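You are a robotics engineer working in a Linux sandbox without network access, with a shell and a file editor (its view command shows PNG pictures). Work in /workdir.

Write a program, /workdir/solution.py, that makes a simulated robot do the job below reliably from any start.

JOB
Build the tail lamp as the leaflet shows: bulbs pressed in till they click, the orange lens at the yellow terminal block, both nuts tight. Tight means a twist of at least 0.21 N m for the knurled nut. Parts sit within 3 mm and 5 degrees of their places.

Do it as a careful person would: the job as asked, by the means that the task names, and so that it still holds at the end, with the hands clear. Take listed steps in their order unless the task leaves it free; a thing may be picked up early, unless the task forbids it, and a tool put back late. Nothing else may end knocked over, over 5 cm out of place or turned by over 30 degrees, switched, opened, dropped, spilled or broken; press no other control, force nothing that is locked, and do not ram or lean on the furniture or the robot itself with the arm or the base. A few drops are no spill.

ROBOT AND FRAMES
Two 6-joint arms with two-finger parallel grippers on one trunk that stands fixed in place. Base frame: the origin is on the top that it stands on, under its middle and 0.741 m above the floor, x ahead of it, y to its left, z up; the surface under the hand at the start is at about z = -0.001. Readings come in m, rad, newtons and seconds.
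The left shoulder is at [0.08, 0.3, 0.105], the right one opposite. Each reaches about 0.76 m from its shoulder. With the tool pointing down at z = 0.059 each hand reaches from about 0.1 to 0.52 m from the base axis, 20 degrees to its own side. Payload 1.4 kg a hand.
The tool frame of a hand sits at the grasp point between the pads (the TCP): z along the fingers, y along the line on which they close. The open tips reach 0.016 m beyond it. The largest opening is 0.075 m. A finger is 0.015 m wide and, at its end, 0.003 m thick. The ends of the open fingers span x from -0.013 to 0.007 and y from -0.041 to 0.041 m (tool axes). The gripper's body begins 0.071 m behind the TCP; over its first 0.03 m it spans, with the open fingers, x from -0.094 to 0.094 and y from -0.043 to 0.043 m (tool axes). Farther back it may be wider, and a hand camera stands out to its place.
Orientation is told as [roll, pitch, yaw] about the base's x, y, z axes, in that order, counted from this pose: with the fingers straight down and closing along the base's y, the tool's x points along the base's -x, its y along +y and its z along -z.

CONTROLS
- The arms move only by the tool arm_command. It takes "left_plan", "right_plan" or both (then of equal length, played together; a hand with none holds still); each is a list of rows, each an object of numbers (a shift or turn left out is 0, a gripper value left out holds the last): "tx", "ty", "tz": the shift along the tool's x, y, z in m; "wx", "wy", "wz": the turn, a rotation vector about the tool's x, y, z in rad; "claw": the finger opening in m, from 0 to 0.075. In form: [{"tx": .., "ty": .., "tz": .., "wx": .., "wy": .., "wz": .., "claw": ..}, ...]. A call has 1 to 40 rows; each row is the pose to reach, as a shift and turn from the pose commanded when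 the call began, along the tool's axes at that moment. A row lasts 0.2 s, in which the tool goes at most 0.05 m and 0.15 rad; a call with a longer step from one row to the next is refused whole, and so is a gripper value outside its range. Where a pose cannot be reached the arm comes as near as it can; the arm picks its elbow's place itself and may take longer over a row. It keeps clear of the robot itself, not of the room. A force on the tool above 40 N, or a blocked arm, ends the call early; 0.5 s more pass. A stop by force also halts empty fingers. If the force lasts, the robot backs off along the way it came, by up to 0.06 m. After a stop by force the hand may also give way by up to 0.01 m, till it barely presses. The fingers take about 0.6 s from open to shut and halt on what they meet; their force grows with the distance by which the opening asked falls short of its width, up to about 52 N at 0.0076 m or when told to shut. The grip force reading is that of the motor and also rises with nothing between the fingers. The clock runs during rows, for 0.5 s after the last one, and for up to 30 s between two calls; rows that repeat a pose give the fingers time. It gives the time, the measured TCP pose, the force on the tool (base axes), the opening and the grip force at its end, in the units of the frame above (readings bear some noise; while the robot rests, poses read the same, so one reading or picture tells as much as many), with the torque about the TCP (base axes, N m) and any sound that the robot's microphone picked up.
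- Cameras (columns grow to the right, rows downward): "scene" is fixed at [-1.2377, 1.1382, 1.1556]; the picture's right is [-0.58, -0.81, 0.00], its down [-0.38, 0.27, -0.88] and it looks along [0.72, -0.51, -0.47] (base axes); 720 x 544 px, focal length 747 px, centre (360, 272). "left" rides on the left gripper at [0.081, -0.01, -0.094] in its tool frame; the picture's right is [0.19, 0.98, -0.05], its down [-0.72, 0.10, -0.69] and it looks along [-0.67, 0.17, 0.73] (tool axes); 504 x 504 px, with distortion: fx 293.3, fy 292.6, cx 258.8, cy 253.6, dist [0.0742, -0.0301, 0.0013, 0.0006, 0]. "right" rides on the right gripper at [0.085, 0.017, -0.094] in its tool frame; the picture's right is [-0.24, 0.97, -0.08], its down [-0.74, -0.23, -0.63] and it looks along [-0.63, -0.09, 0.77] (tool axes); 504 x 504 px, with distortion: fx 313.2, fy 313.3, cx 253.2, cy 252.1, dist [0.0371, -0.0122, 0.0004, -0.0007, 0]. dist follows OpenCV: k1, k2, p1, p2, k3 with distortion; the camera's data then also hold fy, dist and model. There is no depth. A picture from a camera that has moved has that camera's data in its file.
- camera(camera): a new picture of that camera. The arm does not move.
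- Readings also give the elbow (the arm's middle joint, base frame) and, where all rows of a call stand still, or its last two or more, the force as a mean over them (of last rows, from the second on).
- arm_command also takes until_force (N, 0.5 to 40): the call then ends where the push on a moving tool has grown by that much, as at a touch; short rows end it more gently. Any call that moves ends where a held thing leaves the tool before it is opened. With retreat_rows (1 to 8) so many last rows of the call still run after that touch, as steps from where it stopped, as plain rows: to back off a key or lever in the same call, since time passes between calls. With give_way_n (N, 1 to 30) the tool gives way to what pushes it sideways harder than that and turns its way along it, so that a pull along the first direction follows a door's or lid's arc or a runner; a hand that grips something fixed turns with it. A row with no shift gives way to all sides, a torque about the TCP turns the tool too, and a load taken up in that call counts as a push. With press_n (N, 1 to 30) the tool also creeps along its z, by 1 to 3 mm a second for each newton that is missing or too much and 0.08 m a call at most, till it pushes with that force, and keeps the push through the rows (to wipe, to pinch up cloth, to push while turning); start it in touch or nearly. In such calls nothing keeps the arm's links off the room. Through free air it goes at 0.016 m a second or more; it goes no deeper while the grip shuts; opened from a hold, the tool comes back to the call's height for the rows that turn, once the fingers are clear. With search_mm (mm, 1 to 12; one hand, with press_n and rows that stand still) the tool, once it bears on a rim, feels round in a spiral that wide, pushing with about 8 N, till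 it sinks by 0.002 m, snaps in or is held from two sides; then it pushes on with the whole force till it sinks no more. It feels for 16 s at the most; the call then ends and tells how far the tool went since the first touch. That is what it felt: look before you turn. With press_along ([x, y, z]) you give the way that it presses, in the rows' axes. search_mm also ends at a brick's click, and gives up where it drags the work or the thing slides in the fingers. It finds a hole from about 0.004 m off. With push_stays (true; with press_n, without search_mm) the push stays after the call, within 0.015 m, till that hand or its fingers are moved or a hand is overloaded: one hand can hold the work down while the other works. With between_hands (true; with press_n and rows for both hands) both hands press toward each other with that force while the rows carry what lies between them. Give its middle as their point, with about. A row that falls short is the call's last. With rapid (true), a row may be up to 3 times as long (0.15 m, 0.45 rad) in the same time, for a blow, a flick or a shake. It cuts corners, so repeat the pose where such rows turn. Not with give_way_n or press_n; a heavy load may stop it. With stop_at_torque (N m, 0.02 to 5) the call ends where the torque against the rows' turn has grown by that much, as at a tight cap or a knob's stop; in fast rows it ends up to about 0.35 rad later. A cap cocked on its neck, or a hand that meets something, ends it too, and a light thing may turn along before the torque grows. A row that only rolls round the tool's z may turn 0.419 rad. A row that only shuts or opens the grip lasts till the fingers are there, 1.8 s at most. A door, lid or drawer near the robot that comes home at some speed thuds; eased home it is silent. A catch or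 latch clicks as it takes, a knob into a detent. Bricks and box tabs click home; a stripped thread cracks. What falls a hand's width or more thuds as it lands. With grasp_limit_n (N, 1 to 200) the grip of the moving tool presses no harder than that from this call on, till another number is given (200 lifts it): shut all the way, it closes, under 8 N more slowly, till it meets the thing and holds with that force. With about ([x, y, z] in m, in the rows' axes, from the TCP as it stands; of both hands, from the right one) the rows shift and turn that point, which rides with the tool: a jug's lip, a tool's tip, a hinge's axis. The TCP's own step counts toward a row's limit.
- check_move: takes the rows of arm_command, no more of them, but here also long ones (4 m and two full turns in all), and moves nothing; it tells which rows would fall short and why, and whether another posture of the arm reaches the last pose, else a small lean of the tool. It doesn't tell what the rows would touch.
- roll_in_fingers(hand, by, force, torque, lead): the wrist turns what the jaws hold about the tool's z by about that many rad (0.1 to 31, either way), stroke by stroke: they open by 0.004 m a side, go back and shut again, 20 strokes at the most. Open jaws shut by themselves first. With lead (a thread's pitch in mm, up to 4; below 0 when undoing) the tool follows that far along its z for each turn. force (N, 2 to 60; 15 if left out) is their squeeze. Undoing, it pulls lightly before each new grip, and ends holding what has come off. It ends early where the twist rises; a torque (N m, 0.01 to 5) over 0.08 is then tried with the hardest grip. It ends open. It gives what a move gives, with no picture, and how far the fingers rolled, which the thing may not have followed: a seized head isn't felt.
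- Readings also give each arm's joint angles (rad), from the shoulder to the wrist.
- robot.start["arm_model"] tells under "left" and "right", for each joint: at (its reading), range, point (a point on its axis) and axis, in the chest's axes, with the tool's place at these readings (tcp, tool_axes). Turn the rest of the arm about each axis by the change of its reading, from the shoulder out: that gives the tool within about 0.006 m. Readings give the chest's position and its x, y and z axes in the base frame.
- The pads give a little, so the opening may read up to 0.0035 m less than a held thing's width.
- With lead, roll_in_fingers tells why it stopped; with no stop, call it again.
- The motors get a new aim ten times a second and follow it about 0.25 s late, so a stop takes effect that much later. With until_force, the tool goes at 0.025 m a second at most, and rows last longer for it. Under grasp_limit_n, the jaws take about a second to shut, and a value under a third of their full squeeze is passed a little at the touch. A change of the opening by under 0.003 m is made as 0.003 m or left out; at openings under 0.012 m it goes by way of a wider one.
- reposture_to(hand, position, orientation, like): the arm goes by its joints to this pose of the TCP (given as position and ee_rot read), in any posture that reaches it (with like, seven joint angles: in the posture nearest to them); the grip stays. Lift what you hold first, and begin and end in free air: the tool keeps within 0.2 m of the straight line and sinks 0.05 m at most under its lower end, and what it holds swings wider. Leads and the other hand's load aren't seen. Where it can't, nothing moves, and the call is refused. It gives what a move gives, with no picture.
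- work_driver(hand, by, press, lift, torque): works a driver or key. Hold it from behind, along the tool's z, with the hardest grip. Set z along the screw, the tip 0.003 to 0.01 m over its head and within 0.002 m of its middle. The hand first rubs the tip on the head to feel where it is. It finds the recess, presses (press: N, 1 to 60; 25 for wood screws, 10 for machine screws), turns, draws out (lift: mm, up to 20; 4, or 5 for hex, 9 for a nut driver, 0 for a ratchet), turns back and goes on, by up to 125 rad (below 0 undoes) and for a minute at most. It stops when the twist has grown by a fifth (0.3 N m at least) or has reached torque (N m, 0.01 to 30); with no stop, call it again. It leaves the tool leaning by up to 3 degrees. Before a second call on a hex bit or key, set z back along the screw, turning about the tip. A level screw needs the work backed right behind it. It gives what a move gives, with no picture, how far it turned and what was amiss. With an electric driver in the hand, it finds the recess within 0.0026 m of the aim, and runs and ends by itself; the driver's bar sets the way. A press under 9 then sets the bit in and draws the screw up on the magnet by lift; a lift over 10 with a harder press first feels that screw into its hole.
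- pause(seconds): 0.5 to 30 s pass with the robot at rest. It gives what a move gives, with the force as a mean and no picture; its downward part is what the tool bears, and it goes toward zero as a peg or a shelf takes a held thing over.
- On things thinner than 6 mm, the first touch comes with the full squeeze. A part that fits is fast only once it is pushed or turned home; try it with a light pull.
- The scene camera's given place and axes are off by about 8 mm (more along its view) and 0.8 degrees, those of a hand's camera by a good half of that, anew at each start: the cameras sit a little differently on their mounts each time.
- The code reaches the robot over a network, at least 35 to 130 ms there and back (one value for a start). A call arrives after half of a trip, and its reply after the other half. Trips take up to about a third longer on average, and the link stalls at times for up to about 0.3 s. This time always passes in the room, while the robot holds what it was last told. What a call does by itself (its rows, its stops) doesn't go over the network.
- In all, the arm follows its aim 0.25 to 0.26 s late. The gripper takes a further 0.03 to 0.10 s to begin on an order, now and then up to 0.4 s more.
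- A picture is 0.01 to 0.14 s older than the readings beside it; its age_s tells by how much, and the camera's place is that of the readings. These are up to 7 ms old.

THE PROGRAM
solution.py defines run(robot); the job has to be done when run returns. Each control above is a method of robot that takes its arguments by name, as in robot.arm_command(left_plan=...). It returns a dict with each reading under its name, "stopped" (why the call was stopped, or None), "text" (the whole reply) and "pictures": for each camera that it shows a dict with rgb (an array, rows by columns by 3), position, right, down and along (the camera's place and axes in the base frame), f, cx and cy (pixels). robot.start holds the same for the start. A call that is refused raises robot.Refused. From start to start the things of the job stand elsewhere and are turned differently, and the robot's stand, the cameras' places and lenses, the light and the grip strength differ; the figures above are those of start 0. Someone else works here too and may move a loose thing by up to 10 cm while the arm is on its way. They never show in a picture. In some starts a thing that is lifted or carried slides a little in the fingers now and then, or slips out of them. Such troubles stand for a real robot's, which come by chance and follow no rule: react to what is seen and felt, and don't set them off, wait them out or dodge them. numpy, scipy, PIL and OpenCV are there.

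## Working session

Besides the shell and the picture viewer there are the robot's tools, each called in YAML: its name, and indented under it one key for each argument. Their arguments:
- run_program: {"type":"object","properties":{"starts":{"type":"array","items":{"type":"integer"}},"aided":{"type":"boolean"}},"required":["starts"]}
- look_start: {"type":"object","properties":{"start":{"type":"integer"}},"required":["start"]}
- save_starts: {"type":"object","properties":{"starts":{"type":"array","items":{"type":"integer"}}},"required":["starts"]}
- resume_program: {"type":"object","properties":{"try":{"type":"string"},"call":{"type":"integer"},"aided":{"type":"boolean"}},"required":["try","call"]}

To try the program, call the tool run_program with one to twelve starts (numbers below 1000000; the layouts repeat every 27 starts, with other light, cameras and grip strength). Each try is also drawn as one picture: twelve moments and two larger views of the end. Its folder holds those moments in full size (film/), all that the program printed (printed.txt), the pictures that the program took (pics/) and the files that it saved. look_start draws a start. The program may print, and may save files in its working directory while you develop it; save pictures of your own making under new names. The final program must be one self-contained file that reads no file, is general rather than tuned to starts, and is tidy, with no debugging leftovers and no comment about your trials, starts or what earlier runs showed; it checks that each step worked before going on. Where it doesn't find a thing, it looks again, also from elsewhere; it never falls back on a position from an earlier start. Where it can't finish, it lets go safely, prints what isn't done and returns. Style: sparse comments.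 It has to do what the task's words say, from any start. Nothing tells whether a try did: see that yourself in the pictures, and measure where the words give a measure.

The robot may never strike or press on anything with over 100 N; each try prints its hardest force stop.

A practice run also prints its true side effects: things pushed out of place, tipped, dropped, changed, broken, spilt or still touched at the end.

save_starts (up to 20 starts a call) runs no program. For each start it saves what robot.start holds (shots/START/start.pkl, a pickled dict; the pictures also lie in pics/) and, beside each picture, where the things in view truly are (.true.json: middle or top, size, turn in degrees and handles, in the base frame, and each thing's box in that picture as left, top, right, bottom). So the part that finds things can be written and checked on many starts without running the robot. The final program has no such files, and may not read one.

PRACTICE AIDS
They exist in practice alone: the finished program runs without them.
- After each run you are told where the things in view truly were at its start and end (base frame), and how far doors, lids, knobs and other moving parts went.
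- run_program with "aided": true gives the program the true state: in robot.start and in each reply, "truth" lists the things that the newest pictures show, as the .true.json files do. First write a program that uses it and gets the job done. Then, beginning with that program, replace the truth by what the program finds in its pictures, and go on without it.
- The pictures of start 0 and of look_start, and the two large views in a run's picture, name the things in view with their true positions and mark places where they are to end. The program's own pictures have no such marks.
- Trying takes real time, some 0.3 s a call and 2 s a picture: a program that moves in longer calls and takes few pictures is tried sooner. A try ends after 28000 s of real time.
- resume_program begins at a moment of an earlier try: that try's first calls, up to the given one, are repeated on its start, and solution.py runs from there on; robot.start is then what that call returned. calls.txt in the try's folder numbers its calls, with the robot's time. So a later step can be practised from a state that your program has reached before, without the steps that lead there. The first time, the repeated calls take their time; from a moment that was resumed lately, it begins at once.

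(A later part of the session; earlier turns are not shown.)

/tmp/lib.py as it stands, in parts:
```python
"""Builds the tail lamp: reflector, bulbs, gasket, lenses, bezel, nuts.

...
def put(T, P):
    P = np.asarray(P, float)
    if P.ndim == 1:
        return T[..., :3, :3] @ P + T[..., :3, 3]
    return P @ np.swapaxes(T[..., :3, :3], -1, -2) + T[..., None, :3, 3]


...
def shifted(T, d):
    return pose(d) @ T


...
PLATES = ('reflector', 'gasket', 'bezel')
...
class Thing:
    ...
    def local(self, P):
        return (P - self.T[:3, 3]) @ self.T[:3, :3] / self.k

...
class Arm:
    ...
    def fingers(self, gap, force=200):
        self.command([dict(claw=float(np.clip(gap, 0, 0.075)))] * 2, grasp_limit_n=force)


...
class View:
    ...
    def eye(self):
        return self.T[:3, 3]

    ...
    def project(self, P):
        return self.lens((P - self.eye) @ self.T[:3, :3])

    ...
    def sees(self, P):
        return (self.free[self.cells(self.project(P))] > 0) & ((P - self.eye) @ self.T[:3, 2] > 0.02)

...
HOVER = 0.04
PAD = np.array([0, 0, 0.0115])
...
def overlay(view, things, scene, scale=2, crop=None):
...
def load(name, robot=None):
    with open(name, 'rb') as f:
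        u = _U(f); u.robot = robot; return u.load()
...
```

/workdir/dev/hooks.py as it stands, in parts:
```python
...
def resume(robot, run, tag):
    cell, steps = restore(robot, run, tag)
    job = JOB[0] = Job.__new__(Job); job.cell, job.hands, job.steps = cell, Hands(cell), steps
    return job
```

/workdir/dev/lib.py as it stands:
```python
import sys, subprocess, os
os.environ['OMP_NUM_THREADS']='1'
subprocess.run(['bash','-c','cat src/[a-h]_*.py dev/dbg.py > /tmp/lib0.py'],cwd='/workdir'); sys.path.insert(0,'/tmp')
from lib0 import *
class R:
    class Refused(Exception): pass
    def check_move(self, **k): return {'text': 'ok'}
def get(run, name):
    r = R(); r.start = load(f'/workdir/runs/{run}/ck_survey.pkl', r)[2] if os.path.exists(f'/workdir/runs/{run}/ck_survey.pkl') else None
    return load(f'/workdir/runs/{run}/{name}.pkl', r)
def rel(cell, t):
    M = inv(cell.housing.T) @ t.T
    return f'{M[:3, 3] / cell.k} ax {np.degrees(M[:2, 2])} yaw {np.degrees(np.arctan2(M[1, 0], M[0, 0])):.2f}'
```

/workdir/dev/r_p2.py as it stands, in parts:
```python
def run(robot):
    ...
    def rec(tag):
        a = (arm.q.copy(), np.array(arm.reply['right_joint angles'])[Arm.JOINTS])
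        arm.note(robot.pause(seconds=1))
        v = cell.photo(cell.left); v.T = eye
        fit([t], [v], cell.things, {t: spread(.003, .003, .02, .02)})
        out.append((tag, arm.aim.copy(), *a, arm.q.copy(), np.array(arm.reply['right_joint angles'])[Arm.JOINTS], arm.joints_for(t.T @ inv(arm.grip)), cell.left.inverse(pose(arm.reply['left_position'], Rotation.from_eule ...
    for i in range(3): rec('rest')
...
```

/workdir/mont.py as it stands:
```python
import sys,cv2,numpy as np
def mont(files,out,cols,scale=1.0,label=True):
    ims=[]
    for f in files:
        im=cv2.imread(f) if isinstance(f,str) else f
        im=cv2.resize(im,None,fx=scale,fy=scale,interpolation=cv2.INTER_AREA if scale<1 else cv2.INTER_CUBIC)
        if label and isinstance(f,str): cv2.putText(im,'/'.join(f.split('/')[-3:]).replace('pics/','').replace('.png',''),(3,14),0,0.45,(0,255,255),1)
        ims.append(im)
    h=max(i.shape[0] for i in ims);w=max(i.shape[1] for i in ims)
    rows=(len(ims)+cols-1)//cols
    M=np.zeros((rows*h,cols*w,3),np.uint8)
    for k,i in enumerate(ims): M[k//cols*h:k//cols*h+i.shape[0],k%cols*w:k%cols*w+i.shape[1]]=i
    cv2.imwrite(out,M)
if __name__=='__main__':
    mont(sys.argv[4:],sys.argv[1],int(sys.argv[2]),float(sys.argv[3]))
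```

```bash
cd /workdir
grep "CHECKPOINT" runs/027_start1/log.txt | tail -3;  grep "CHECKPOINT" runs/027_start20/log.txt | tail -3; ./lg 027 1 200 135 | grep -v "track \|SEARCH" | tail -48
```

```text
CHECKPOINT 418 418
CHECKPOINT 437 437
CHECKPOINT 443 443
CHECKPOINT 415 415
CHECKPOINT 431 431
CHECKPOINT 437 437
193 settle left 1.8 -> 2.0 in 5 [-0.09 -0.99 -2.12]
203 observe bulb [55. -1.13 49.76] ax [0.98 3.82] yaw 75.37 sup [ 0.69 41. 0.85 22. 0.83 50. 0.77 59. ] trim [-0.47 -0.59 0.62 -3.25 -1
212 GRASP left bulb [244.97 77.08 46.5 ] [0. 0. 1.] cost 0.6 tilt -5.0 gap 39
222 arm_command {'heard': 'snap'}
227 VERIFY bulb 0.84 [55.15 -0.44 15.16] ax [0.05 0.08] yaw 35.98
227 STEP gasket 0 cpu 35
230 GRASP right gasket [ 324.49 -293.65 17.3 ] [-0.02 -0. 1. ] cost 2.5 tilt -15.0 gap 74
238 settle right 1.4 -> 0.8 in 3 [-0.15 0.84 -0.34]
250 observe gasket [ 0.7 0.63 77.21] ax [-0.18 -0.08] yaw 179.47 sup [ 0.93 229. 0.94 171. 0.78 14. 0.76 26. ] trim [-0.62 -0.44 -0.14 
254 observe gasket [-0.23 0.19 39.64] ax [-0.08 -0.01] yaw -179.89 sup [ 0.93 218. 0.94 127. 0.17 36. 0.64 28. ] trim [-0.33 -0.19 -0.0
260 VERIFY gasket 0.92 [-0.35 0.07 29.03] ax [-0.09 -0.19] yaw -179.99
260 STEP orange lens -56.0 cpu 40
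262 GRASP left orange lens [350.78 27.9 15.97] [-0.01 0.01 1. ] cost 0.9 tilt -10.0 gap 60
280 observe orange lens [-56.25 -0.9 66.86] ax [-0.21 -0.21] yaw 59.72 sup [ 0.71 74. 0.61 92. 0.75 72. 0.5 49. ] trim [ 0.29 -0.41 0.1
284 observe orange lens [-56.76 -1.62 31.97] ax [2.65 6.83] yaw 59.39 sup [ 0.85 79. 0.71 69. 0.7 43. 0.56 58. ] trim [ 0.51 -0.38 0.21
287 observe orange lens [-56.74 -0.29 48.21] ax [0.44 0.6 ] yaw 59.71 sup [ 0.67 88. 0.68 87. 0.67 57. 0.46 52. ] trim [ 0.12 -0.36 0.3
291 observe orange lens [-56.17 0.2 28.15] ax [0.03 1.01] yaw 57.61 sup [ 0.71 69. 0.74 47. 0.73 45. 0.48 49. ] trim [ 0.29 -0.33 0.24 
297 VERIFY orange lens 0.87 [-56.45 0.43 27.97] ax [ 0.04 -0.14] yaw 58.34
297 STEP red lens 0.0 cpu 44
300 GRASP left red lens [363.98 227.77 16.05] [-0.02 0. 1. ] cost 0.7 tilt -5.0 gap 60
317 observe red lens [ 0.72 0.95 64.67] ax [ 0.06 -1.09] yaw 12.74 sup [ 0.91 64. 0.27 70. 0.73 27. 0.64 84. ] trim [ 0.27 -0.52 0.18 1
321 observe red lens [-0.74 -1.58 32.26] ax [0.96 0.63] yaw 15.69 sup [ 0.82 65. 0.51 63. 0.58 23. 0.61 81. ] trim [-0.5 -1.09 0.34 3.3
324 observe red lens [-0.45 0.18 49.49] ax [-0.34 0.42] yaw 15.95 sup [ 0.75 65. 0.67 66. 0.63 24. 0.66 84. ] trim [-0.34 -0.73 0.12 3.
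328 observe red lens [ 0.3 0.28 32.09] ax [ 1.68 -0.1 ] yaw 16.19 sup [ 0.82 65. 0.44 57. 0.63 24. 0.62 80. ] trim [ 0.17 -1.03 0.3 3.2
331 observe red lens [-1.34 -1.83 49.38] ax [0.39 0.12] yaw 16.19 sup [ 0.75 69. 0.64 66. 0.66 26. 0.65 84. ] trim [ 0.3 -0.62 0.14 4.0
335 observe red lens [ 1.6 -0.48 32.85] ax [-0.15 -0.57] yaw 15.18 sup [ 0.82 69. 0.45 58. 0.62 24. 0.64 78. ] trim [ 0.15 -1.23 0.37 2
338 observe red lens [-0.99 -0.79 49.52] ax [0.79 0.25] yaw 15.36 sup [ 0.72 69. 0.69 68. 0.65 26. 0.63 84. ] trim [-0.01 -0.81 0.36 2.
342 observe red lens [ 0.31 -0.89 34.41] ax [-1.07 -0.36] yaw 15.21 sup [ 0.79 67. 0.76 59. 0.59 24. 0.65 77. ] trim [ 0.01 -0.99 0.63 
345 observe red lens [-0.86 0.63 48.97] ax [1.09 0.44] yaw 15.27 sup [ 0.74 69. 0.69 70. 0.64 25. 0.64 84. ] trim [ 0.13 -0.74 0.14 3.1
349 observe red lens [ 0.29 -0.54 28.62] ax [-0.81 -0.4 ] yaw 15.49 sup [ 0.77 50. 0.66 28. 0.59 23. 0.53 71. ] trim [ 0.7 -0.1 0.22 4.
355 VERIFY red lens 0.84 [-0.25 -1.04 28.19] ax [0.15 0.15] yaw 15.76
355 STEP white lens 56.0 cpu 50
357 GRASP left white lens [326.22 117.5 16.11] [-0.01 0.01 1. ] cost 0.7 tilt -5.0 gap 60
374 observe white lens [53.5 -0.89 64.75] ax [0.88 0.46] yaw 14.87 sup [ 0.82 65. 0.65 65. 0.83 20. 0.63 84. ] trim [ 0.09 -0.01 0.39 0
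378 observe white lens [56.61 0.26 28.65] ax [-0.33 0.29] yaw 15.79 sup [ 0.87 51. 0.76 40. 0.71 30. 0.55 69. ] trim [ 0.25 0.23 0.63 3
384 VERIFY white lens 0.89 [56.14 0.58 28.57] ax [ 0.54 -0.35] yaw 15.79
384 STEP bezel 0 cpu 53
387 GRASP right bezel [ 402. -289.83 16.64] [-0.01 -0.01 1. ] cost 3.6 tilt -15.0 gap 75
405 observe bezel [ 3.86 -1.11 73.99] ax [-1.24 0.88] yaw 179.95 sup [ 0.74 293. 0.79 207. 0.67 17. 0.68 40. ] trim [-0.78 -0.81 -0.94 
408 observe bezel [ 2.57 -0.04 66.23] ax [-1.02 0.24] yaw 179.77 sup [ 0.77 293. 0.79 197. 0.48 21. 0.56 39. ] trim [-0.68 -0.61 -0.19 
412 observe bezel [ 0.42 -0.5 45.36] ax [0.83 0.24] yaw 179.89 sup [ 0.75 285. 0.79 192. 0.14 3. 0.48 36. ] trim [-0.29 -0.7 0.15 -2.49
418 VERIFY bezel 0.80 [ 0.47 0.02 38.04] ax [-0.1 -0.01] yaw 179.91
418 STEP nut -112.0 cpu 56
420 GRASP left nut [326.14 368.88 12.6 ] [0.01 0.03 1. ] cost 1.0 tilt 0.0 gap 44
439 observe nut [-112.66 -2.08 71.15] ax [-0.29 1.19] yaw 14.05 sup [ 0.72 37. 0.6 11. 0.73 37. 0.45 47. ] trim [-0.79 -0.03 -0.18 0.76
443 observe nut [-112.41 -0.28 48.44] ax [ 1.73 -0.12] yaw 14.41 sup [ 0.63 34. 0.42 8. 0.76 30. 0.42 39. ] trim [-0.2 -0.14 0.07 -0.96
NotImplementedError
```

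```bash
cd /workdir && ./lg 027 26 900 150 | grep -v "track \|observe\|VERIFY" | sed -n '12,62p'
```

```text
133 GRASP left bulb [329.92 321.63 27.66] [-0.01 -0. 1. ] cost 0.6 tilt -5.0 gap 37
154 arm_command {'heard': 'snap'}
159 STEP bulb 0.0 cpu 34
161 GRASP left bulb [292.96 344.34 27.74] [0. 0.05 1. ] cost 0.7 tilt -5.0 gap 37
186 arm_command {'heard': 'snap'}
191 STEP bulb 56.0 cpu 36
193 GRASP left bulb [409.84 265.18 13.16] [ 0.01 -0.98 0.21] cost 8.1 tilt 41.0 gap 37
211 SETBACK the bulb has slipped
223 STEP bulb 56.0 cpu 43
229 SEARCH bulb [array([267.4 , 381.4 , 28.07])] [0.66 0.44 0.41] cpu 46
229 GRASP left bulb [267.4 381.4 28.07] [-0.01 -0. 1. ] cost 0.5 tilt -5.0 gap 37
251 arm_command {'heard': 'snap'}
256 STEP gasket 0 cpu 48
258 GRASP right gasket [ 328.61 -291.41 14.91] [-0.02 0. 1. ] cost 2.3 tilt -15.0 gap 70
292 STEP orange lens -56.0 cpu 50
294 GRASP left orange lens [374.75 155.57 14.14] [-0.01 0.01 1. ] cost 0.8 tilt -5.0 gap 56
300 SETBACK the orange lens was missed by the fingers
303 STEP orange lens -56.0 cpu 51
309 SEARCH orange lens [array([374.76, 156.24, 14.11])] [0.81 0.07] cpu 51
309 GRASP left orange lens [374.76 156.24 14.11] [-0.01 0.01 1. ] cost 0.8 tilt -5.0 gap 56
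352 STEP red lens 0.0 cpu 56
361 GRASP left red lens [457.7 222.48 13.97] [-0.01 0.01 1. ] cost 1.0 tilt -10.0 gap 56
415 STEP white lens 56.0 cpu 64
417 GRASP left white lens [359.47 69.06 14.26] [-0.01 0.01 1. ] cost 0.9 tilt -5.0 gap 56
424 settle left 1.2 -> 0.5 in 3 [-0.52 -0.43 -0.66]
428 settle left 1.4 -> 0.7 in 3 [-0.76 0.18 -0.13]
457 STEP bezel 0 cpu 67
459 GRASP right bezel [ 410.21 -298.21 15.77] [-0.01 0. 1. ] cost 3.7 tilt -15.0 gap 70
468 settle right 1.1 -> 0.9 in 4 [0.43 0.77 0.69]
474 arm_command {'stopped': 'stopped in row 21 (right hand): the held thing left the tool; the commanded pose is now the measured one'
474 SETBACK the right arm was stopped on its way
474 STEP bezel 0 cpu 68
482 SEARCH bezel [] [0.41 0.26 0.26] cpu 69
488 SEARCH bezel [] [0.22 0.11 0.1 ] cpu 71
494 SEARCH bezel [] [0.48 0.34 0.32] cpu 73
500 SEARCH bezel [] [0.28 0.27 0.22] cpu 74
506 SEARCH bezel [] [0.3 0.3 0.3] cpu 75
512 SEARCH bezel [] [0.27 0.16 0.16] cpu 77
520 SEARCH bezel [array([372.51, 3.83, 17.68])] [0.6 0.31 0.27] cpu 78
520 GRASP right bezel [372.51 3.83 17.68] [-0. -0.03 1. ] cost 3.7 tilt -20.0 gap 70
531 settle right 1.6 -> 0.6 in 5 [ 0.55 -0.27 0.42]
538 arm_command {'stopped': 'stopped in row 5 (right hand): the held thing left the tool; the commanded pose is now the measured one'
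538 SETBACK the right arm was stopped on its way
541 STEP bezel 0 cpu 79
549 SEARCH bezel [] [0.34 0.33 0.31] cpu 80
555 SEARCH bezel [] [0.53 0.34 0.29] cpu 82
561 SEARCH bezel [] [0.34 0.32 0.26] cpu 83
567 SEARCH bezel [] [0.3 0.29 0.19] cpu 85
573 SEARCH bezel [] [0.27 0.19 0.15] cpu 86
581 SEARCH bezel [] [0.52 0.26 0.24] cpu 87
587 SEARCH bezel [] [0.36 0.14 0.13] cpu 88
```

View /workdir/runs/027_start26/film.png

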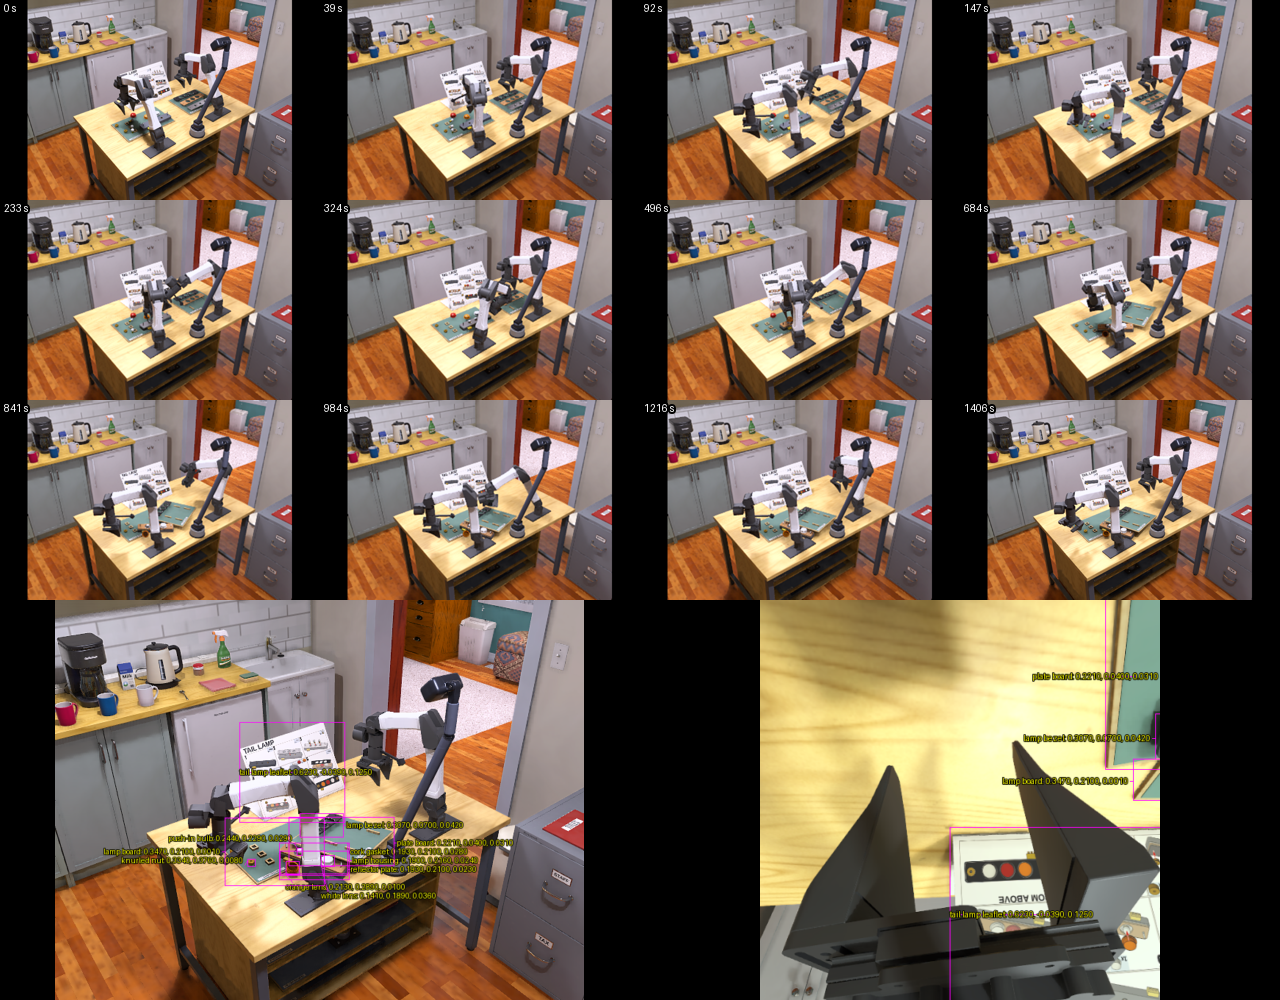

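```bash
cd /workdir && ./lg 027 26 900 200 | sed -n '/^457 STEP/,/^474 SETB/p'; ls runs/027_start26/pics | grep png | awk -F_ '$1>455 && $1<486' | tr '\n' ' '; ls runs/027_start26/pics | grep png | wc -l; ls runs/027_start26/pics | grep png | head -100 | tail -5; ls runs/027_start26/o04[5-8]*
```

```text
457 STEP bezel 0 cpu 67
459 GRASP right bezel [ 410.21 -298.21 15.77] [-0.01 0. 1. ] cost 3.7 tilt -15.0 gap 70
 track grasp bezel 0.89 credit 0.91 [-0.57 0.25 -1.23 -1.73 3.65 -4.25]
468 settle right 1.1 -> 0.9 in 4 [0.43 0.77 0.69]
474 arm_command {'stopped': 'stopped in row 21 (right hand): the held thing left the tool; the commanded pose is now the measured one'
474 SETBACK the right arm was stopped on its way
458_left.png 459_right.png 464_left.png 476_left.png 484_left.png 485_right.png 300
293_right.png
300_right.png
307_right.png
312_right.png
313_left.png
runs/027_start26/o0451_obs_white_lens.jpg
runs/027_start26/o0457_verify_white_lens.jpg
runs/027_start26/o0462_grasp_bezel.jpg
runs/027_start26/o0482_hunt_bezel.jpg
runs/027_start26/o0488_hunt_bezel.jpg
```

```bash
cd /workdir && grep -n "camera" runs/027_start26/calls.txt | awk -F: '$1>380 && $1<425' | cut -c1-100; grep -n "left the tool" runs/027_start26/calls.txt | cut -c1-160; head -3 runs/027_start26/calls.txt | cut -c1-200
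```

```text
381:381 540.0 s camera
383:383 542.5 s camera
384:384 542.6 s camera
387:387 546.7 s camera
388:388 546.9 s camera
390:390 549.4 s camera
391:391 549.5 s camera
394:394 553.5 s camera
395:395 553.7 s camera
397:397 556.1 s camera
398:398 556.3 s camera
401:401 560.4 s camera
402:402 560.5 s camera
404:404 563.1 s camera
405:405 563.3 s camera
408:408 567.3 s camera
409:409 567.4 s camera
414:414 573.3 s camera
415:415 573.5 s camera
420:420 580.1 s camera
1 0.2 s check_move
2 7.5 s arm_command
3 7.6 s camera
```

```bash
cd /workdir && cat > pic.py <<'EOF'
import sys,glob,os
from mont import mont
def pics(run):
    calls=[int(l.split()[0]) for l in open(f'/workdir/runs/{run}/calls.txt') if l.split()[-1]=='camera']
    files=sorted(glob.glob(f'/workdir/runs/{run}/pics/*.png'),key=lambda f:int(os.path.basename(f).split('_')[0]))
    return calls,files
if __name__=='__main__':
    calls,files=pics(sys.argv[1]); print(len(calls),len(files),[os.path.basename(f) for f in files[:8]],calls[:8])
EOF
python3 pic.py 027_start26; python3 mont.py v/m.jpg 2 0.75 runs/027_start26/o0462_grasp_bezel.jpg runs/027_start1/o0390_grasp_bezel.jpg 2>&1 | tail -1; ls runs/027_start1/o03[89]*
```

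```text
297 300 ['000_scene.png', '000_left.png', '000_right.png', '004_left.png', '010_left.png', '014_left.png', '017_left.png', '024_left.png'] [3, 8, 11, 14, 19, 22, 25, 30]

runs/027_start1/o0384_verify_white_lens.jpg
runs/027_start1/o0391_grasp_bezel.jpg
```

View /workdir/runs/027_start26/o0462_grasp_bezel.jpg

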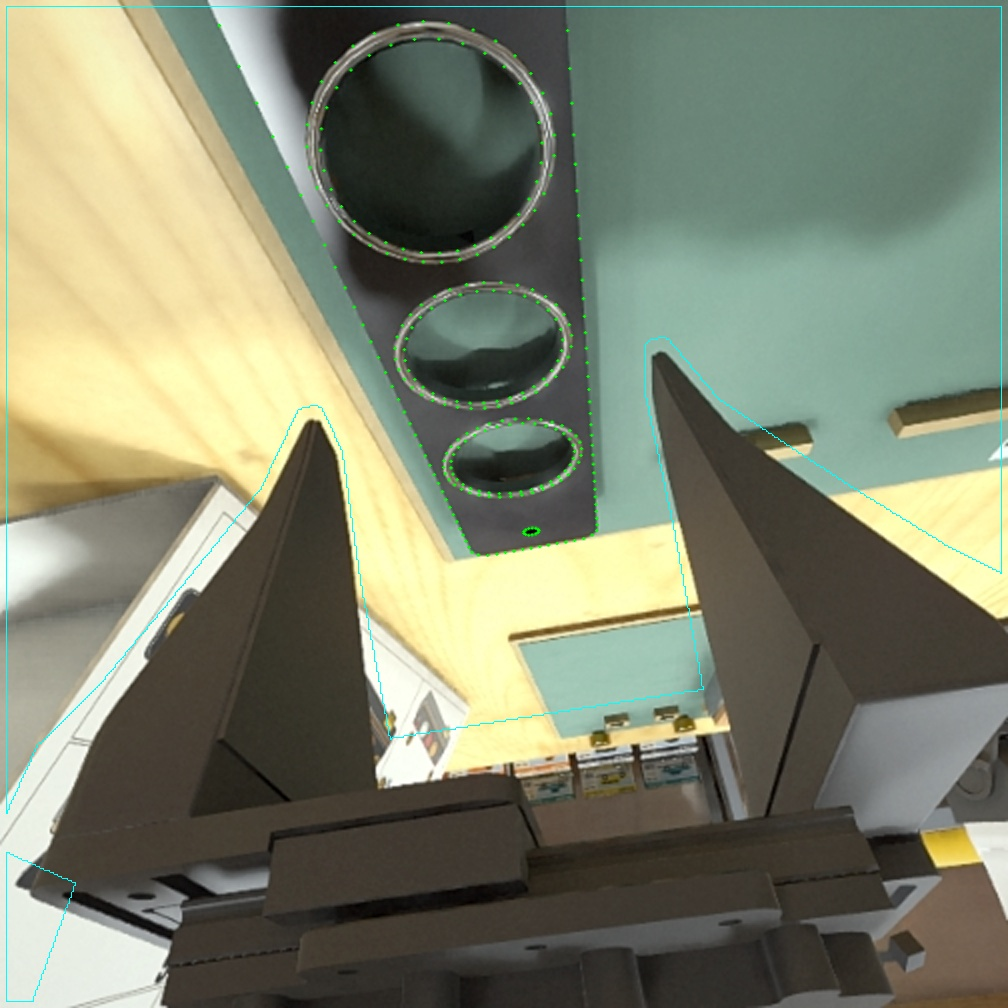

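```bash
cd /workdir && cat > dev/t31.py <<'EOF'
from lib import *
ims=[]
for run,n in (('027_start26','d0462_grasp'),('027_start1','d0391_grasp')):
    cell,views,t,T=get(run,n); v=views[0]; arm=cell.right
    print('pad in plate frame', t.local(put(shifted(arm.tool,-HOVER*Z),PAD)), 'k',cell.k)
    if '26' in run:
      for name,uvs in (('reflector',[(890,408),(897,424),(897,437)]),('gasket',[(808,425),(811,441),(810,454)])):
        R=cell.racks[name]
        for uv in uvs:
            r=least_squares(lambda p: v.project(put(R,np.r_[p,0]*cell.k))-np.array(uv)/2,[0,0]); print(name,r.x)
cell,steps=get('027_start1','ck_survey')
for n in PLATES: print(n, cell.board.local(cell.racks[n][:3,3]))
log=pickle.load(open('/workdir/runs/027_start26/calls.pkl','rb'))
for n,name,k,r in log:
    if 462<n<476 or 95<n<104: print(n,r['right_position'],r['right_contact_force'],r['right_finger_gap'],r['right_grip_force'])
for n,name,k,r in log:
    if 294<n<304 or 310<n<320: print(n,r['left_position'],r['left_contact_force'],r['left_finger_gap'],r['left_grip_force'],k.get('grasp_limit_n'),k['left_plan'][-1].get('claw') if 'left_plan' in k else '', r['time_s'])
EOF
cd dev; python3 t31.py
```

```text
pad in plate frame [-19.93   0.88   2.26] k 0.0009724400656965908
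reflector [-75.04  37.55]
reflector [-87.17  30.74]
reflector [-97.   27.2]
gasket [-75.43 -20.58]
gasket [-87.52 -24.01]
gasket [-97.53 -25.59]
pad in plate frame [-22.02  -1.53   2.75] k 0.001063659574625692Traceback (most recent call last):
  File "/workdir/dev/t31.py", line 11, in <module>
    cell,steps=get('027_start1','ck_survey')
    ^^^^^^^^^^
ValueError: too many values to unpack (expected 2)
```

```bash
cd /workdir/dev && sed -i 's/^cell,steps=get/cell,*_=get/' t31.py && python3 t31.py | tail -n +9; cd ..; python3 - <<'EOF'
from pic import *
calls,files=pics('027_start26'); files=files[3:]
sel=[f for c,f in zip(calls,files) if 462<c<484]; print(sel)
mont(sel,'/workdir/v/m.jpg',3,1.0)
EOF
```

```text
reflector [474.42 -67.65  11.16]
gasket [476.41   1.11  12.25]
bezel [474.55  74.    12.62]
96 [0.2312, -0.3177, 0.0242] [0.1, 0.8, 1.3] 0.0699 0.0
97 [0.2315, -0.3172, 0.0234] [-0.1, 0.7, 0.2] 0.0699 0.1
98 [0.2315, -0.3167, 0.0234] [-0.4, -0.9, 1.0] 0.0699 0.1
99 [0.2316, -0.3166, 0.0236] [-1.2, -1.1, 0.8] 0.0538 30.4
100 [0.2308, -0.3187, 0.0621] [-0.1, 1.6, -3.5] 0.0538 30.7
103 [0.2741, 0.118, 0.0978] [-3.1, -6.3, -3.3] 0.0538 30.8
463 [0.4013, -0.3246, 0.0427] [0.3, 0.2, 0.5] 0.0708 0.1
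464 [0.4014, -0.3259, 0.0243] [-0.5, 0.0, 1.0] 0.0708 0.0
465 [0.4005, -0.3243, 0.022] [0.3, 0.3, -0.4] 0.0708 0.0
466 [0.4005, -0.3257, 0.0223] [0.6, -0.2, -0.8] 0.0708 0.0
467 [0.4002, -0.3249, 0.0223] [0.4, -0.3, -0.7] 0.0708 0.1
468 [0.401, -0.3259, 0.023] [1.3, -1.0, -0.9] 0.0708 0.1
469 [0.4016, -0.3263, 0.0235] [1.2, 0.0, 0.1] 0.0542 30.7
470 [0.4078, -0.3278, 0.0513] [0.2, 0.9, -7.9] 0.0542 30.4
474 [0.3284, 0.0663, 0.1] [1.8, 2.1, 1.2] 0.0 25.1
296 [0.3722, 0.1564, 0.0647] [-5.2, 3.5, -1.5] 0.0561 0.1 None 0.055870042693560225 441.9
298 [0.374, 0.1555, 0.0485] [0.6, 1.0, 1.2] 0.0561 0.1 None None 443.6
299 [0.3745, 0.1548, 0.0268] [1.4, 0.1, 0.9] 0.0561 0.1 None None 445.5
300 [0.3737, 0.1547, 0.0245] [-0.4, 1.3, 0.2] 0.0439 23.7 25 0.0 447.2
301 [0.3737, 0.1547, 0.0245] [-2.2, 2.1, -0.4] 0.0439 23.9 None None 448.0
302 [0.3739, 0.155, 0.0246] [-0.7, 0.8, 0.0] 0.0519 0.0 200 0.0519 449.2
303 [0.3746, 0.1563, 0.0641] [-0.2, 0.3, -1.8] 0.0519 0.0 None None 451.5
311 [0.3725, 0.1544, 0.0646] [-3.1, 1.6, -0.9] 0.0559 0.1 None 0.055870042693560225 463.8
313 [0.373, 0.1554, 0.0474] [0.3, -0.8, 2.5] 0.0559 0.1 None None 465.5
314 [0.3727, 0.1549, 0.0278] [0.9, -0.3, 1.1] 0.0559 0.1 None None 467.4
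315 [0.373, 0.1543, 0.0261] [0.6, -0.3, 0.5] 0.0559 0.1 None None 468.2
316 [0.3735, 0.154, 0.0262] [-1.2, 0.7, 0.0] 0.0389 24.7 25 0.0 469.9
317 [0.3738, 0.1544, 0.0639] [0.9, -0.6, -1.7] 0.0389 24.7 None None 472.1
['/workdir/runs/027_start26/pics/517_right.png', '/workdir/runs/027_start26/pics/526_left.png', '/workdir/runs/027_start26/pics/529_left.png']
```

View /workdir/v/m.jpg

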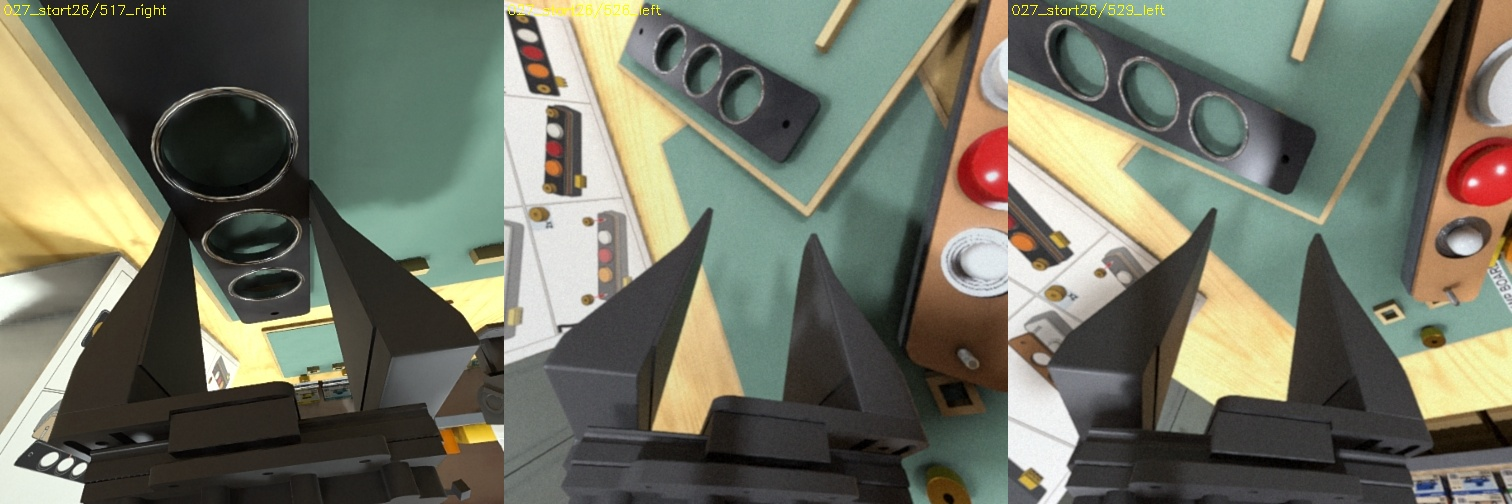

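```bash
cd /workdir && ls runs/027_start1/film runs/027_start20/film | head -30 | tr '\n' ' '; python3 - <<'EOF'
from pic import *
import cv2
calls,files=pics('027_start1'); files=files[3:]
sel=[f for c,f in zip(calls,files) if 390<c<402]
calls,files=pics('027_start20'); files=files[3:]
sel+=[f for c,f in zip(calls,files) if 380<c<402 and 'right' in f][:4]
print(sel)
mont(sel[:6],'/workdir/v/m.jpg',3,1.0)
EOF
```

```text
runs/027_start1/film: 00_0s.png 01_25s.png 02_53s.png 03_80s.png 04_111s.png 05_154s.png 06_201s.png 07_252s.png 08_318s.png 09_394s.png 10_487s.png 11_577s.png  runs/027_start20/film: 00_0s.png 01_32s.png 02_59s.png 03_88s.png 04_117s.png 05_158s.png 06_189s.png 07_236s.png 08_300s.png 09_373s.png 10_472s.png 11_564s.png ['/workdir/runs/027_start1/pics/432_right.png', '/workdir/runs/027_start1/pics/440_right.png', '/workdir/runs/027_start20/pics/428_right.png', '/workdir/runs/027_start20/pics/438_right.png']
```

View /workdir/v/m.jpg

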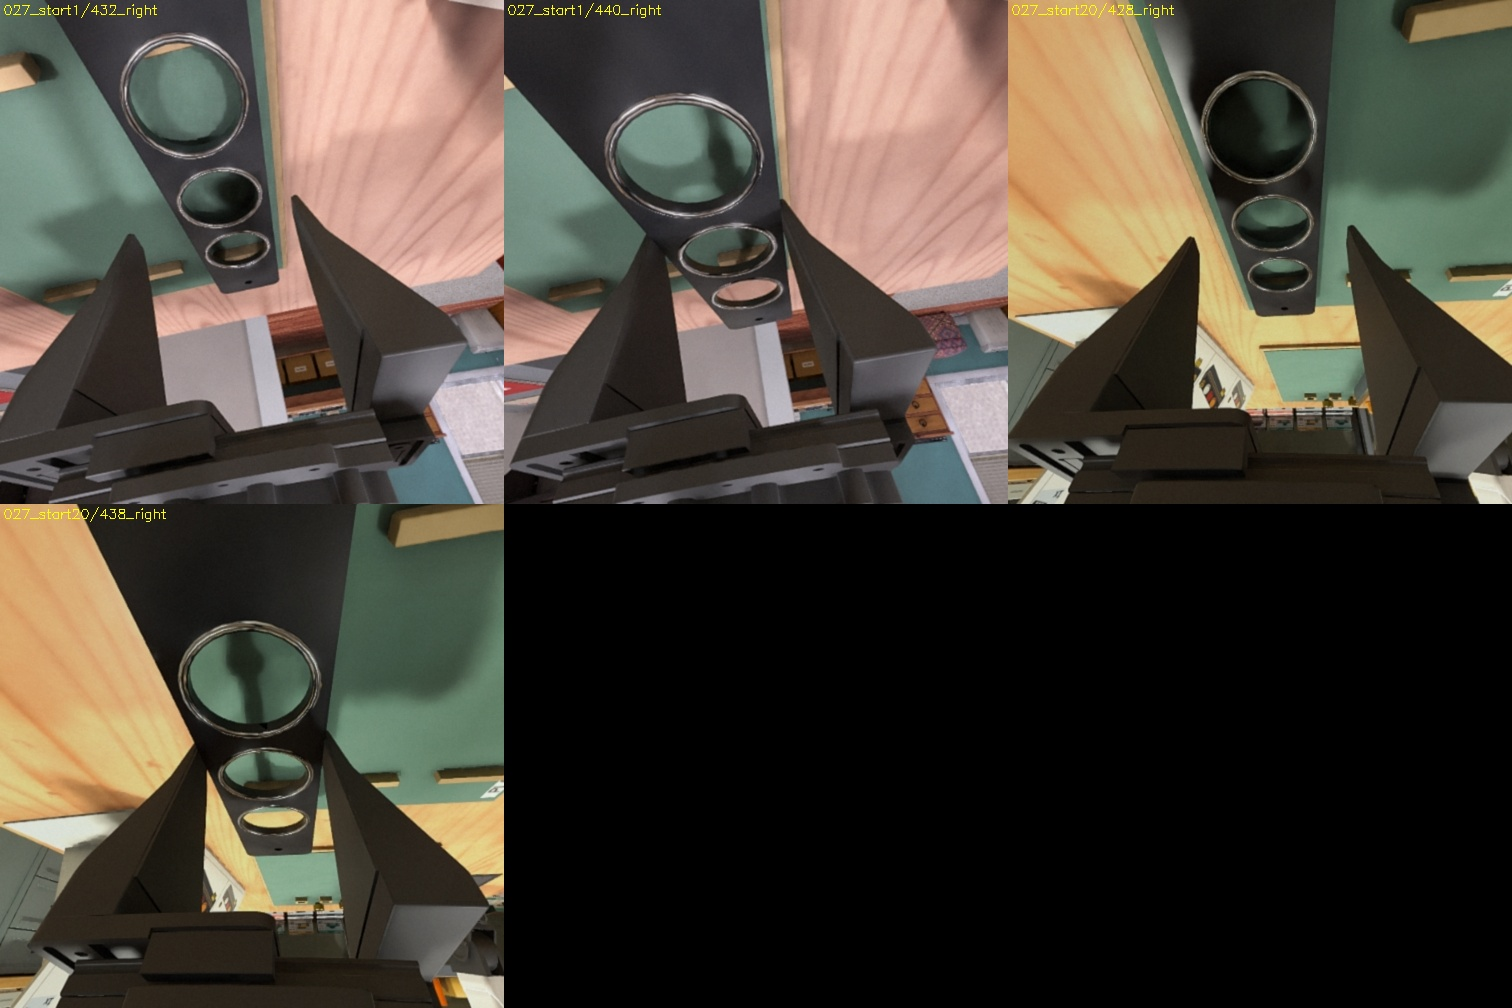

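```bash
cd /workdir && cat > dev/t32.py <<'EOF'
from lib import *
import glob
ims=[]
for f in sorted(glob.glob('/workdir/runs/027_start26/d*_hunt.pkl')):
    n=int(f.split('/d')[-1][:4])
    if n<480 or n>640: continue
    cell,views,*_=get('027_start26',os.path.basename(f)[:-4])
    p=np.array([0.372,0.004,0.018]) if n<530 else np.array([.307,.07,.042])
    for v in views:
        if v.sees(p) and norm(v.eye-p)<0.33:
            print(n,v.eye,norm(v.eye-p)); ims.append((v.eye[2]/norm(v.eye-p),n,overlay(v,[],[],2,(p,660))))
ims.sort(key=lambda e:e[0]); print([e[1] for e in ims])
sys.path.insert(0,'/workdir'); from mont import mont
mont([e[2] for e in ims[:6]],'/workdir/v/m.jpg',3,0.8)
EOF
cd dev; python3 t32.py | tail -1
```

```text
[581, 520, 494, 482, 573, 567, 482, 494, 506, 561, 555, 506, 549, 635, 635, 561, 549]
```

View /workdir/v/m.jpg

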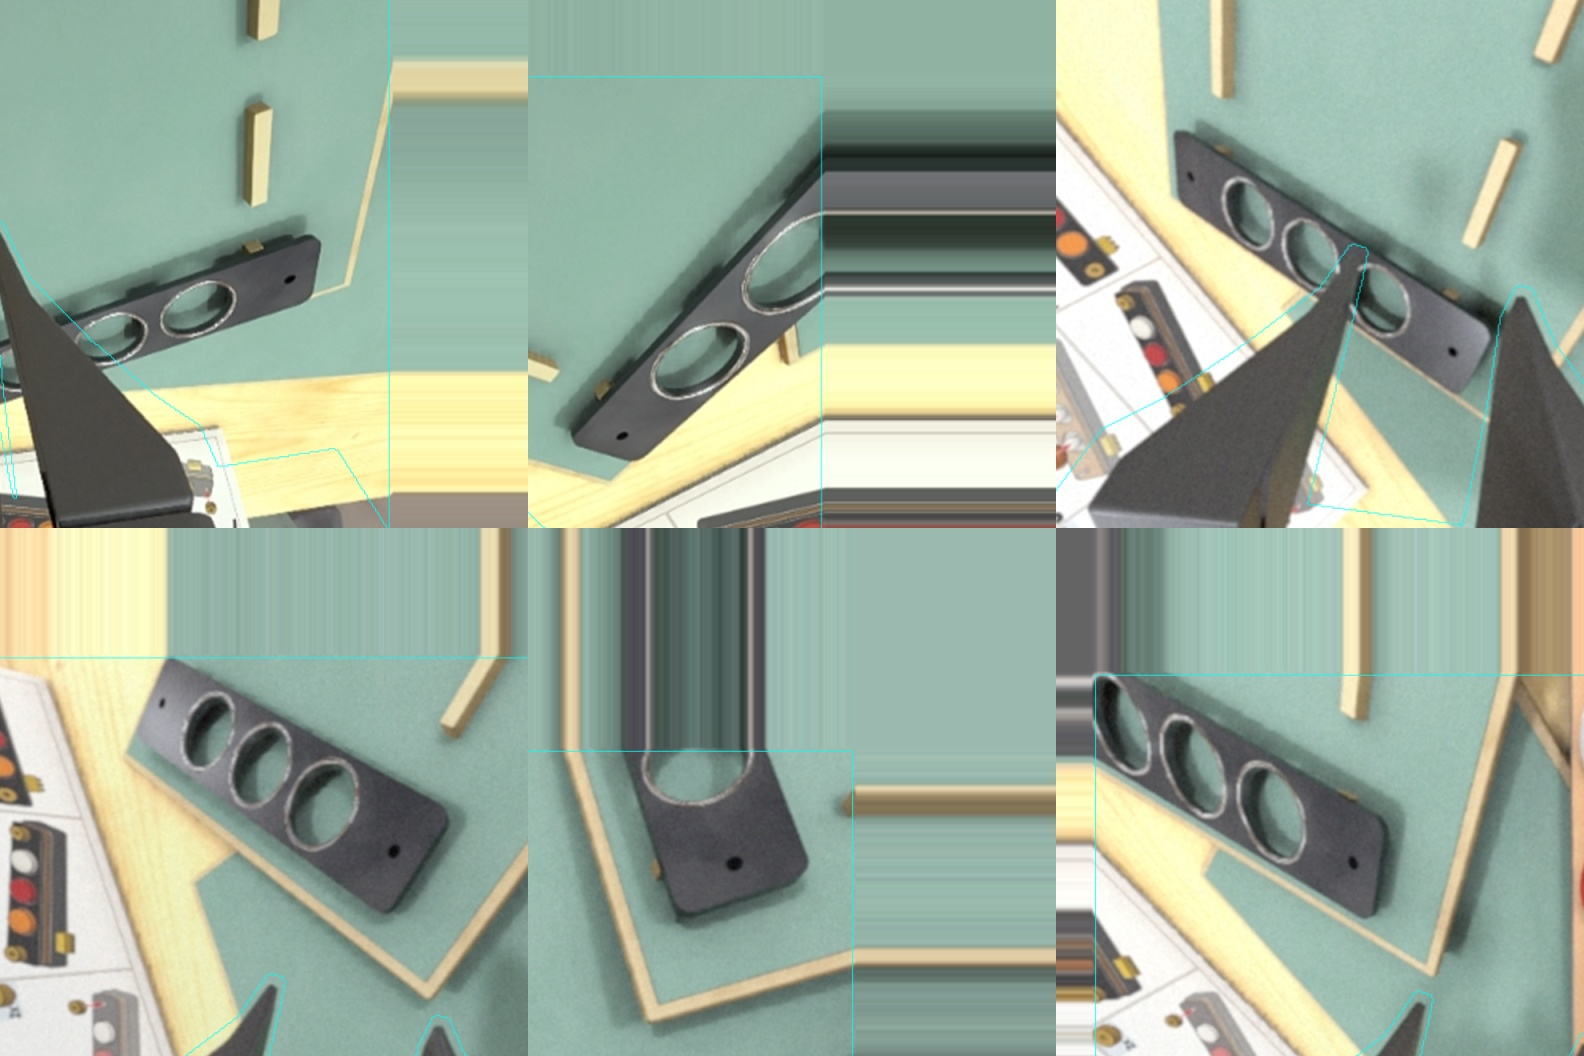

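```bash
cd /workdir && python3 - <<'EOF'
import json,glob,numpy as np
first=True
for s in range(27):
    d={}
    for f in glob.glob(f'shots/{s}/pics/*.true.json'):
        j=json.load(open(f))
        for t in (j if isinstance(j,list) else j.get('things',j)): d[t['name']]=t
    b,g,p,r=d['lamp bezel'],d['cork gasket'],d['plate board'],d['reflector plate']
    if first: print(b,p); first=False
    c=lambda t:np.array(t.get('centre',t.get('middle')))*1e3
    k=max(b['size'])/0.256
    a=np.radians(p['turn'] if 'turn' in p else p['yaw']); R=np.array([[np.cos(a),np.sin(a)],[-np.sin(a),np.cos(a)]])
    y=lambda t:((t.get('turn',t.get('yaw'))-np.degrees(a)+90)%180-90)
    print(s,f'k {k:.3f}','bez',(R@(c(b)-c(p))[:2]/k).round(1),'dz',((c(b)-c(g))[2]/k).round(1),'yaw',round(y(b),1),'tilt',b.get('tilt'),'| gasket',(R@(c(g)-c(p))[:2]/k).round(0),round(y(g),1),'refl',(R@(c(r)-c(p))[:2]/k).round(0), (np.array(p['size'])*1e3/k).round())
EOF
```

```text
{'name': 'lamp bezel', 'centre': [0.356, -0.3, 0.017], 'size': [0.265, 0.058, 0.008], 'yaw': 86.0, 'tilt': 7, 'foot_top_z': [0.005, 0.029]} {'name': 'plate board', 'centre': [0.274, -0.311, 0.008], 'size': [0.277, 0.255, 0.017], 'yaw': -94.0, 'tilt': 0, 'foot_top_z': [-0.001, 0.016]}
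0 k 1.035 bez [-16.1  78.3] dz -1.9 yaw 0.0 tilt 7 | gasket [3. 6.] 2.0 refl [ -1. -71.] [268. 246.  16.]
1 k 1.062 bez [ 0.7 75.3] dz -1.9 yaw 0.0 tilt 0 | gasket [2. 2.] -1.0 refl [ -0. -67.] [269. 232.  18.]
2 k 0.988 bez [ 7.5 78.6] dz -2.0 yaw -1.0 tilt 0 | gasket [0. 5.] 0.0 refl [  0. -71.] [305. 245.  18.]
3 k 0.984 bez [ 0.  88.4] dz -2.0 yaw 0.0 tilt 0 | gasket [0. 7.] 0.0 refl [ -0. -78.] [312. 270.  19.]
4 k 0.934 bez [ 0.6 86.8] dz -2.1 yaw 0.0 tilt 0 | gasket [3. 2.] -3.0 refl [ -1. -77.] [300. 267.  20.]
5 k 0.996 bez [ 1.1 79.7] dz -2.0 yaw 0.0 tilt 0 | gasket [-2.  5.] 2.0 refl [  0. -70.] [318. 242.  17.]
6 k 1.027 bez [-0.1 86.7] dz -1.9 yaw 0.0 tilt 0 | gasket [5. 6.] 1.0 refl [ -0. -76.] [311. 266.  17.]
7 k 0.941 bez [-0.6 93.5] dz -2.1 yaw 1.0 tilt 0 | gasket [-0.  5.] 0.0 refl [ -1. -82.] [317. 285.  19.]
8 k 0.961 bez [ 0.  91.6] dz -2.1 yaw 0.0 tilt 0 | gasket [4. 7.] -2.0 refl [ -1. -80.] [292. 278.  18.]
9 k 0.941 bez [-0.5 90.3] dz -1.1 yaw 0.0 tilt 0 | gasket [-2. 10.] 1.0 refl [ -0. -81.] [308. 278.  20.]
10 k 0.926 bez [-5.1 98.2] dz -2.2 yaw 4.0 tilt 0 | gasket [1. 4.] 0.0 refl [  1. -77.] [302. 267.  19.]
11 k 1.066 bez [-0.5 79.7] dz -1.9 yaw 0.0 tilt 0 | gasket [1. 4.] 0.0 refl [ -1. -70.] [300. 245.  18.]
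12 k 1.051 bez [ 1.1 83.9] dz -2.9 yaw 0.0 tilt 0 | gasket [-2.  6.] 1.0 refl [ -0. -74.] [274. 257.  17.]
13 k 1.070 bez [-0.6 77.7] dz -1.9 yaw -2.0 tilt 0 | gasket [-1.  5.] 0.0 refl [  0. -69.] [288. 237.  17.]
14 k 0.984 bez [ 0.5 82.7] dz -2.0 yaw 0.0 tilt 0 | gasket [1. 5.] 0.0 refl [  1. -72.] [300. 251.  17.]
15 k 0.984 bez [ -3.7 108.7] dz -2.0 yaw -15.0 tilt 0 | gasket [2. 4.] 0.0 refl [ -0. -76.] [289. 265.  18.]
16 k 0.941 bez [  1.7 107.7] dz 1.1 yaw -9.0 tilt 0 | gasket [-1.  2.] -1.0 refl [  1. -84.] [339. 292.  20.]
17 k 1.078 bez [ 0.4 76.1] dz -1.9 yaw 0.0 tilt 0 | gasket [-3.  7.] -1.0 refl [ -1. -67.] [295. 233.  18.]
18 k 1.023 bez [ 0.2 78.3] dz -2.0 yaw 0.0 tilt 0 | gasket [2. 7.] 0.0 refl [  0. -69.] [293. 241.  18.]
19 k 0.957 bez [-1.1 96.4] dz -2.1 yaw -6.0 tilt 0 | gasket [3. 7.] 0.0 refl [ -0. -84.] [309. 293.  19.]
20 k 1.051 bez [-0.1 83.2] dz -1.9 yaw 0.0 tilt 0 | gasket [0. 5.] 0.0 refl [  1. -74.] [294. 255.  16.]
21 k 0.941 bez [ 0.7 89.6] dz -2.1 yaw 0.0 tilt 0 | gasket [4. 5.] -2.0 refl [ -0. -80.] [307. 274.  19.]
22 k 1.035 bez [-8.7 85. ] dz -1.9 yaw -2.0 tilt 0 | gasket [-2.  4.] 4.0 refl [ -0. -76.] [294. 266.  17.]
23 k 1.047 bez [12.  81.6] dz -1.9 yaw 4.0 tilt 0 | gasket [1. 3.] 0.0 refl [  0. -71.] [280. 248.  16.]
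24 k 1.020 bez [-3.4 90.1] dz -2.0 yaw 0.0 tilt 0 | gasket [1. 3.] 0.0 refl [  1. -69.] [308. 241.  19.]
25 k 1.008 bez [ 0.9 83.4] dz -2.0 yaw 0.0 tilt 0 | gasket [0. 5.] -2.0 refl [ -1. -72.] [316. 253.  19.]
26 k 0.973 bez [ 0.3 92.7] dz -1.0 yaw 0.0 tilt 0 | gasket [-2.  8.] 3.0 refl [ -1. -82.] [334. 284.  17.]
```

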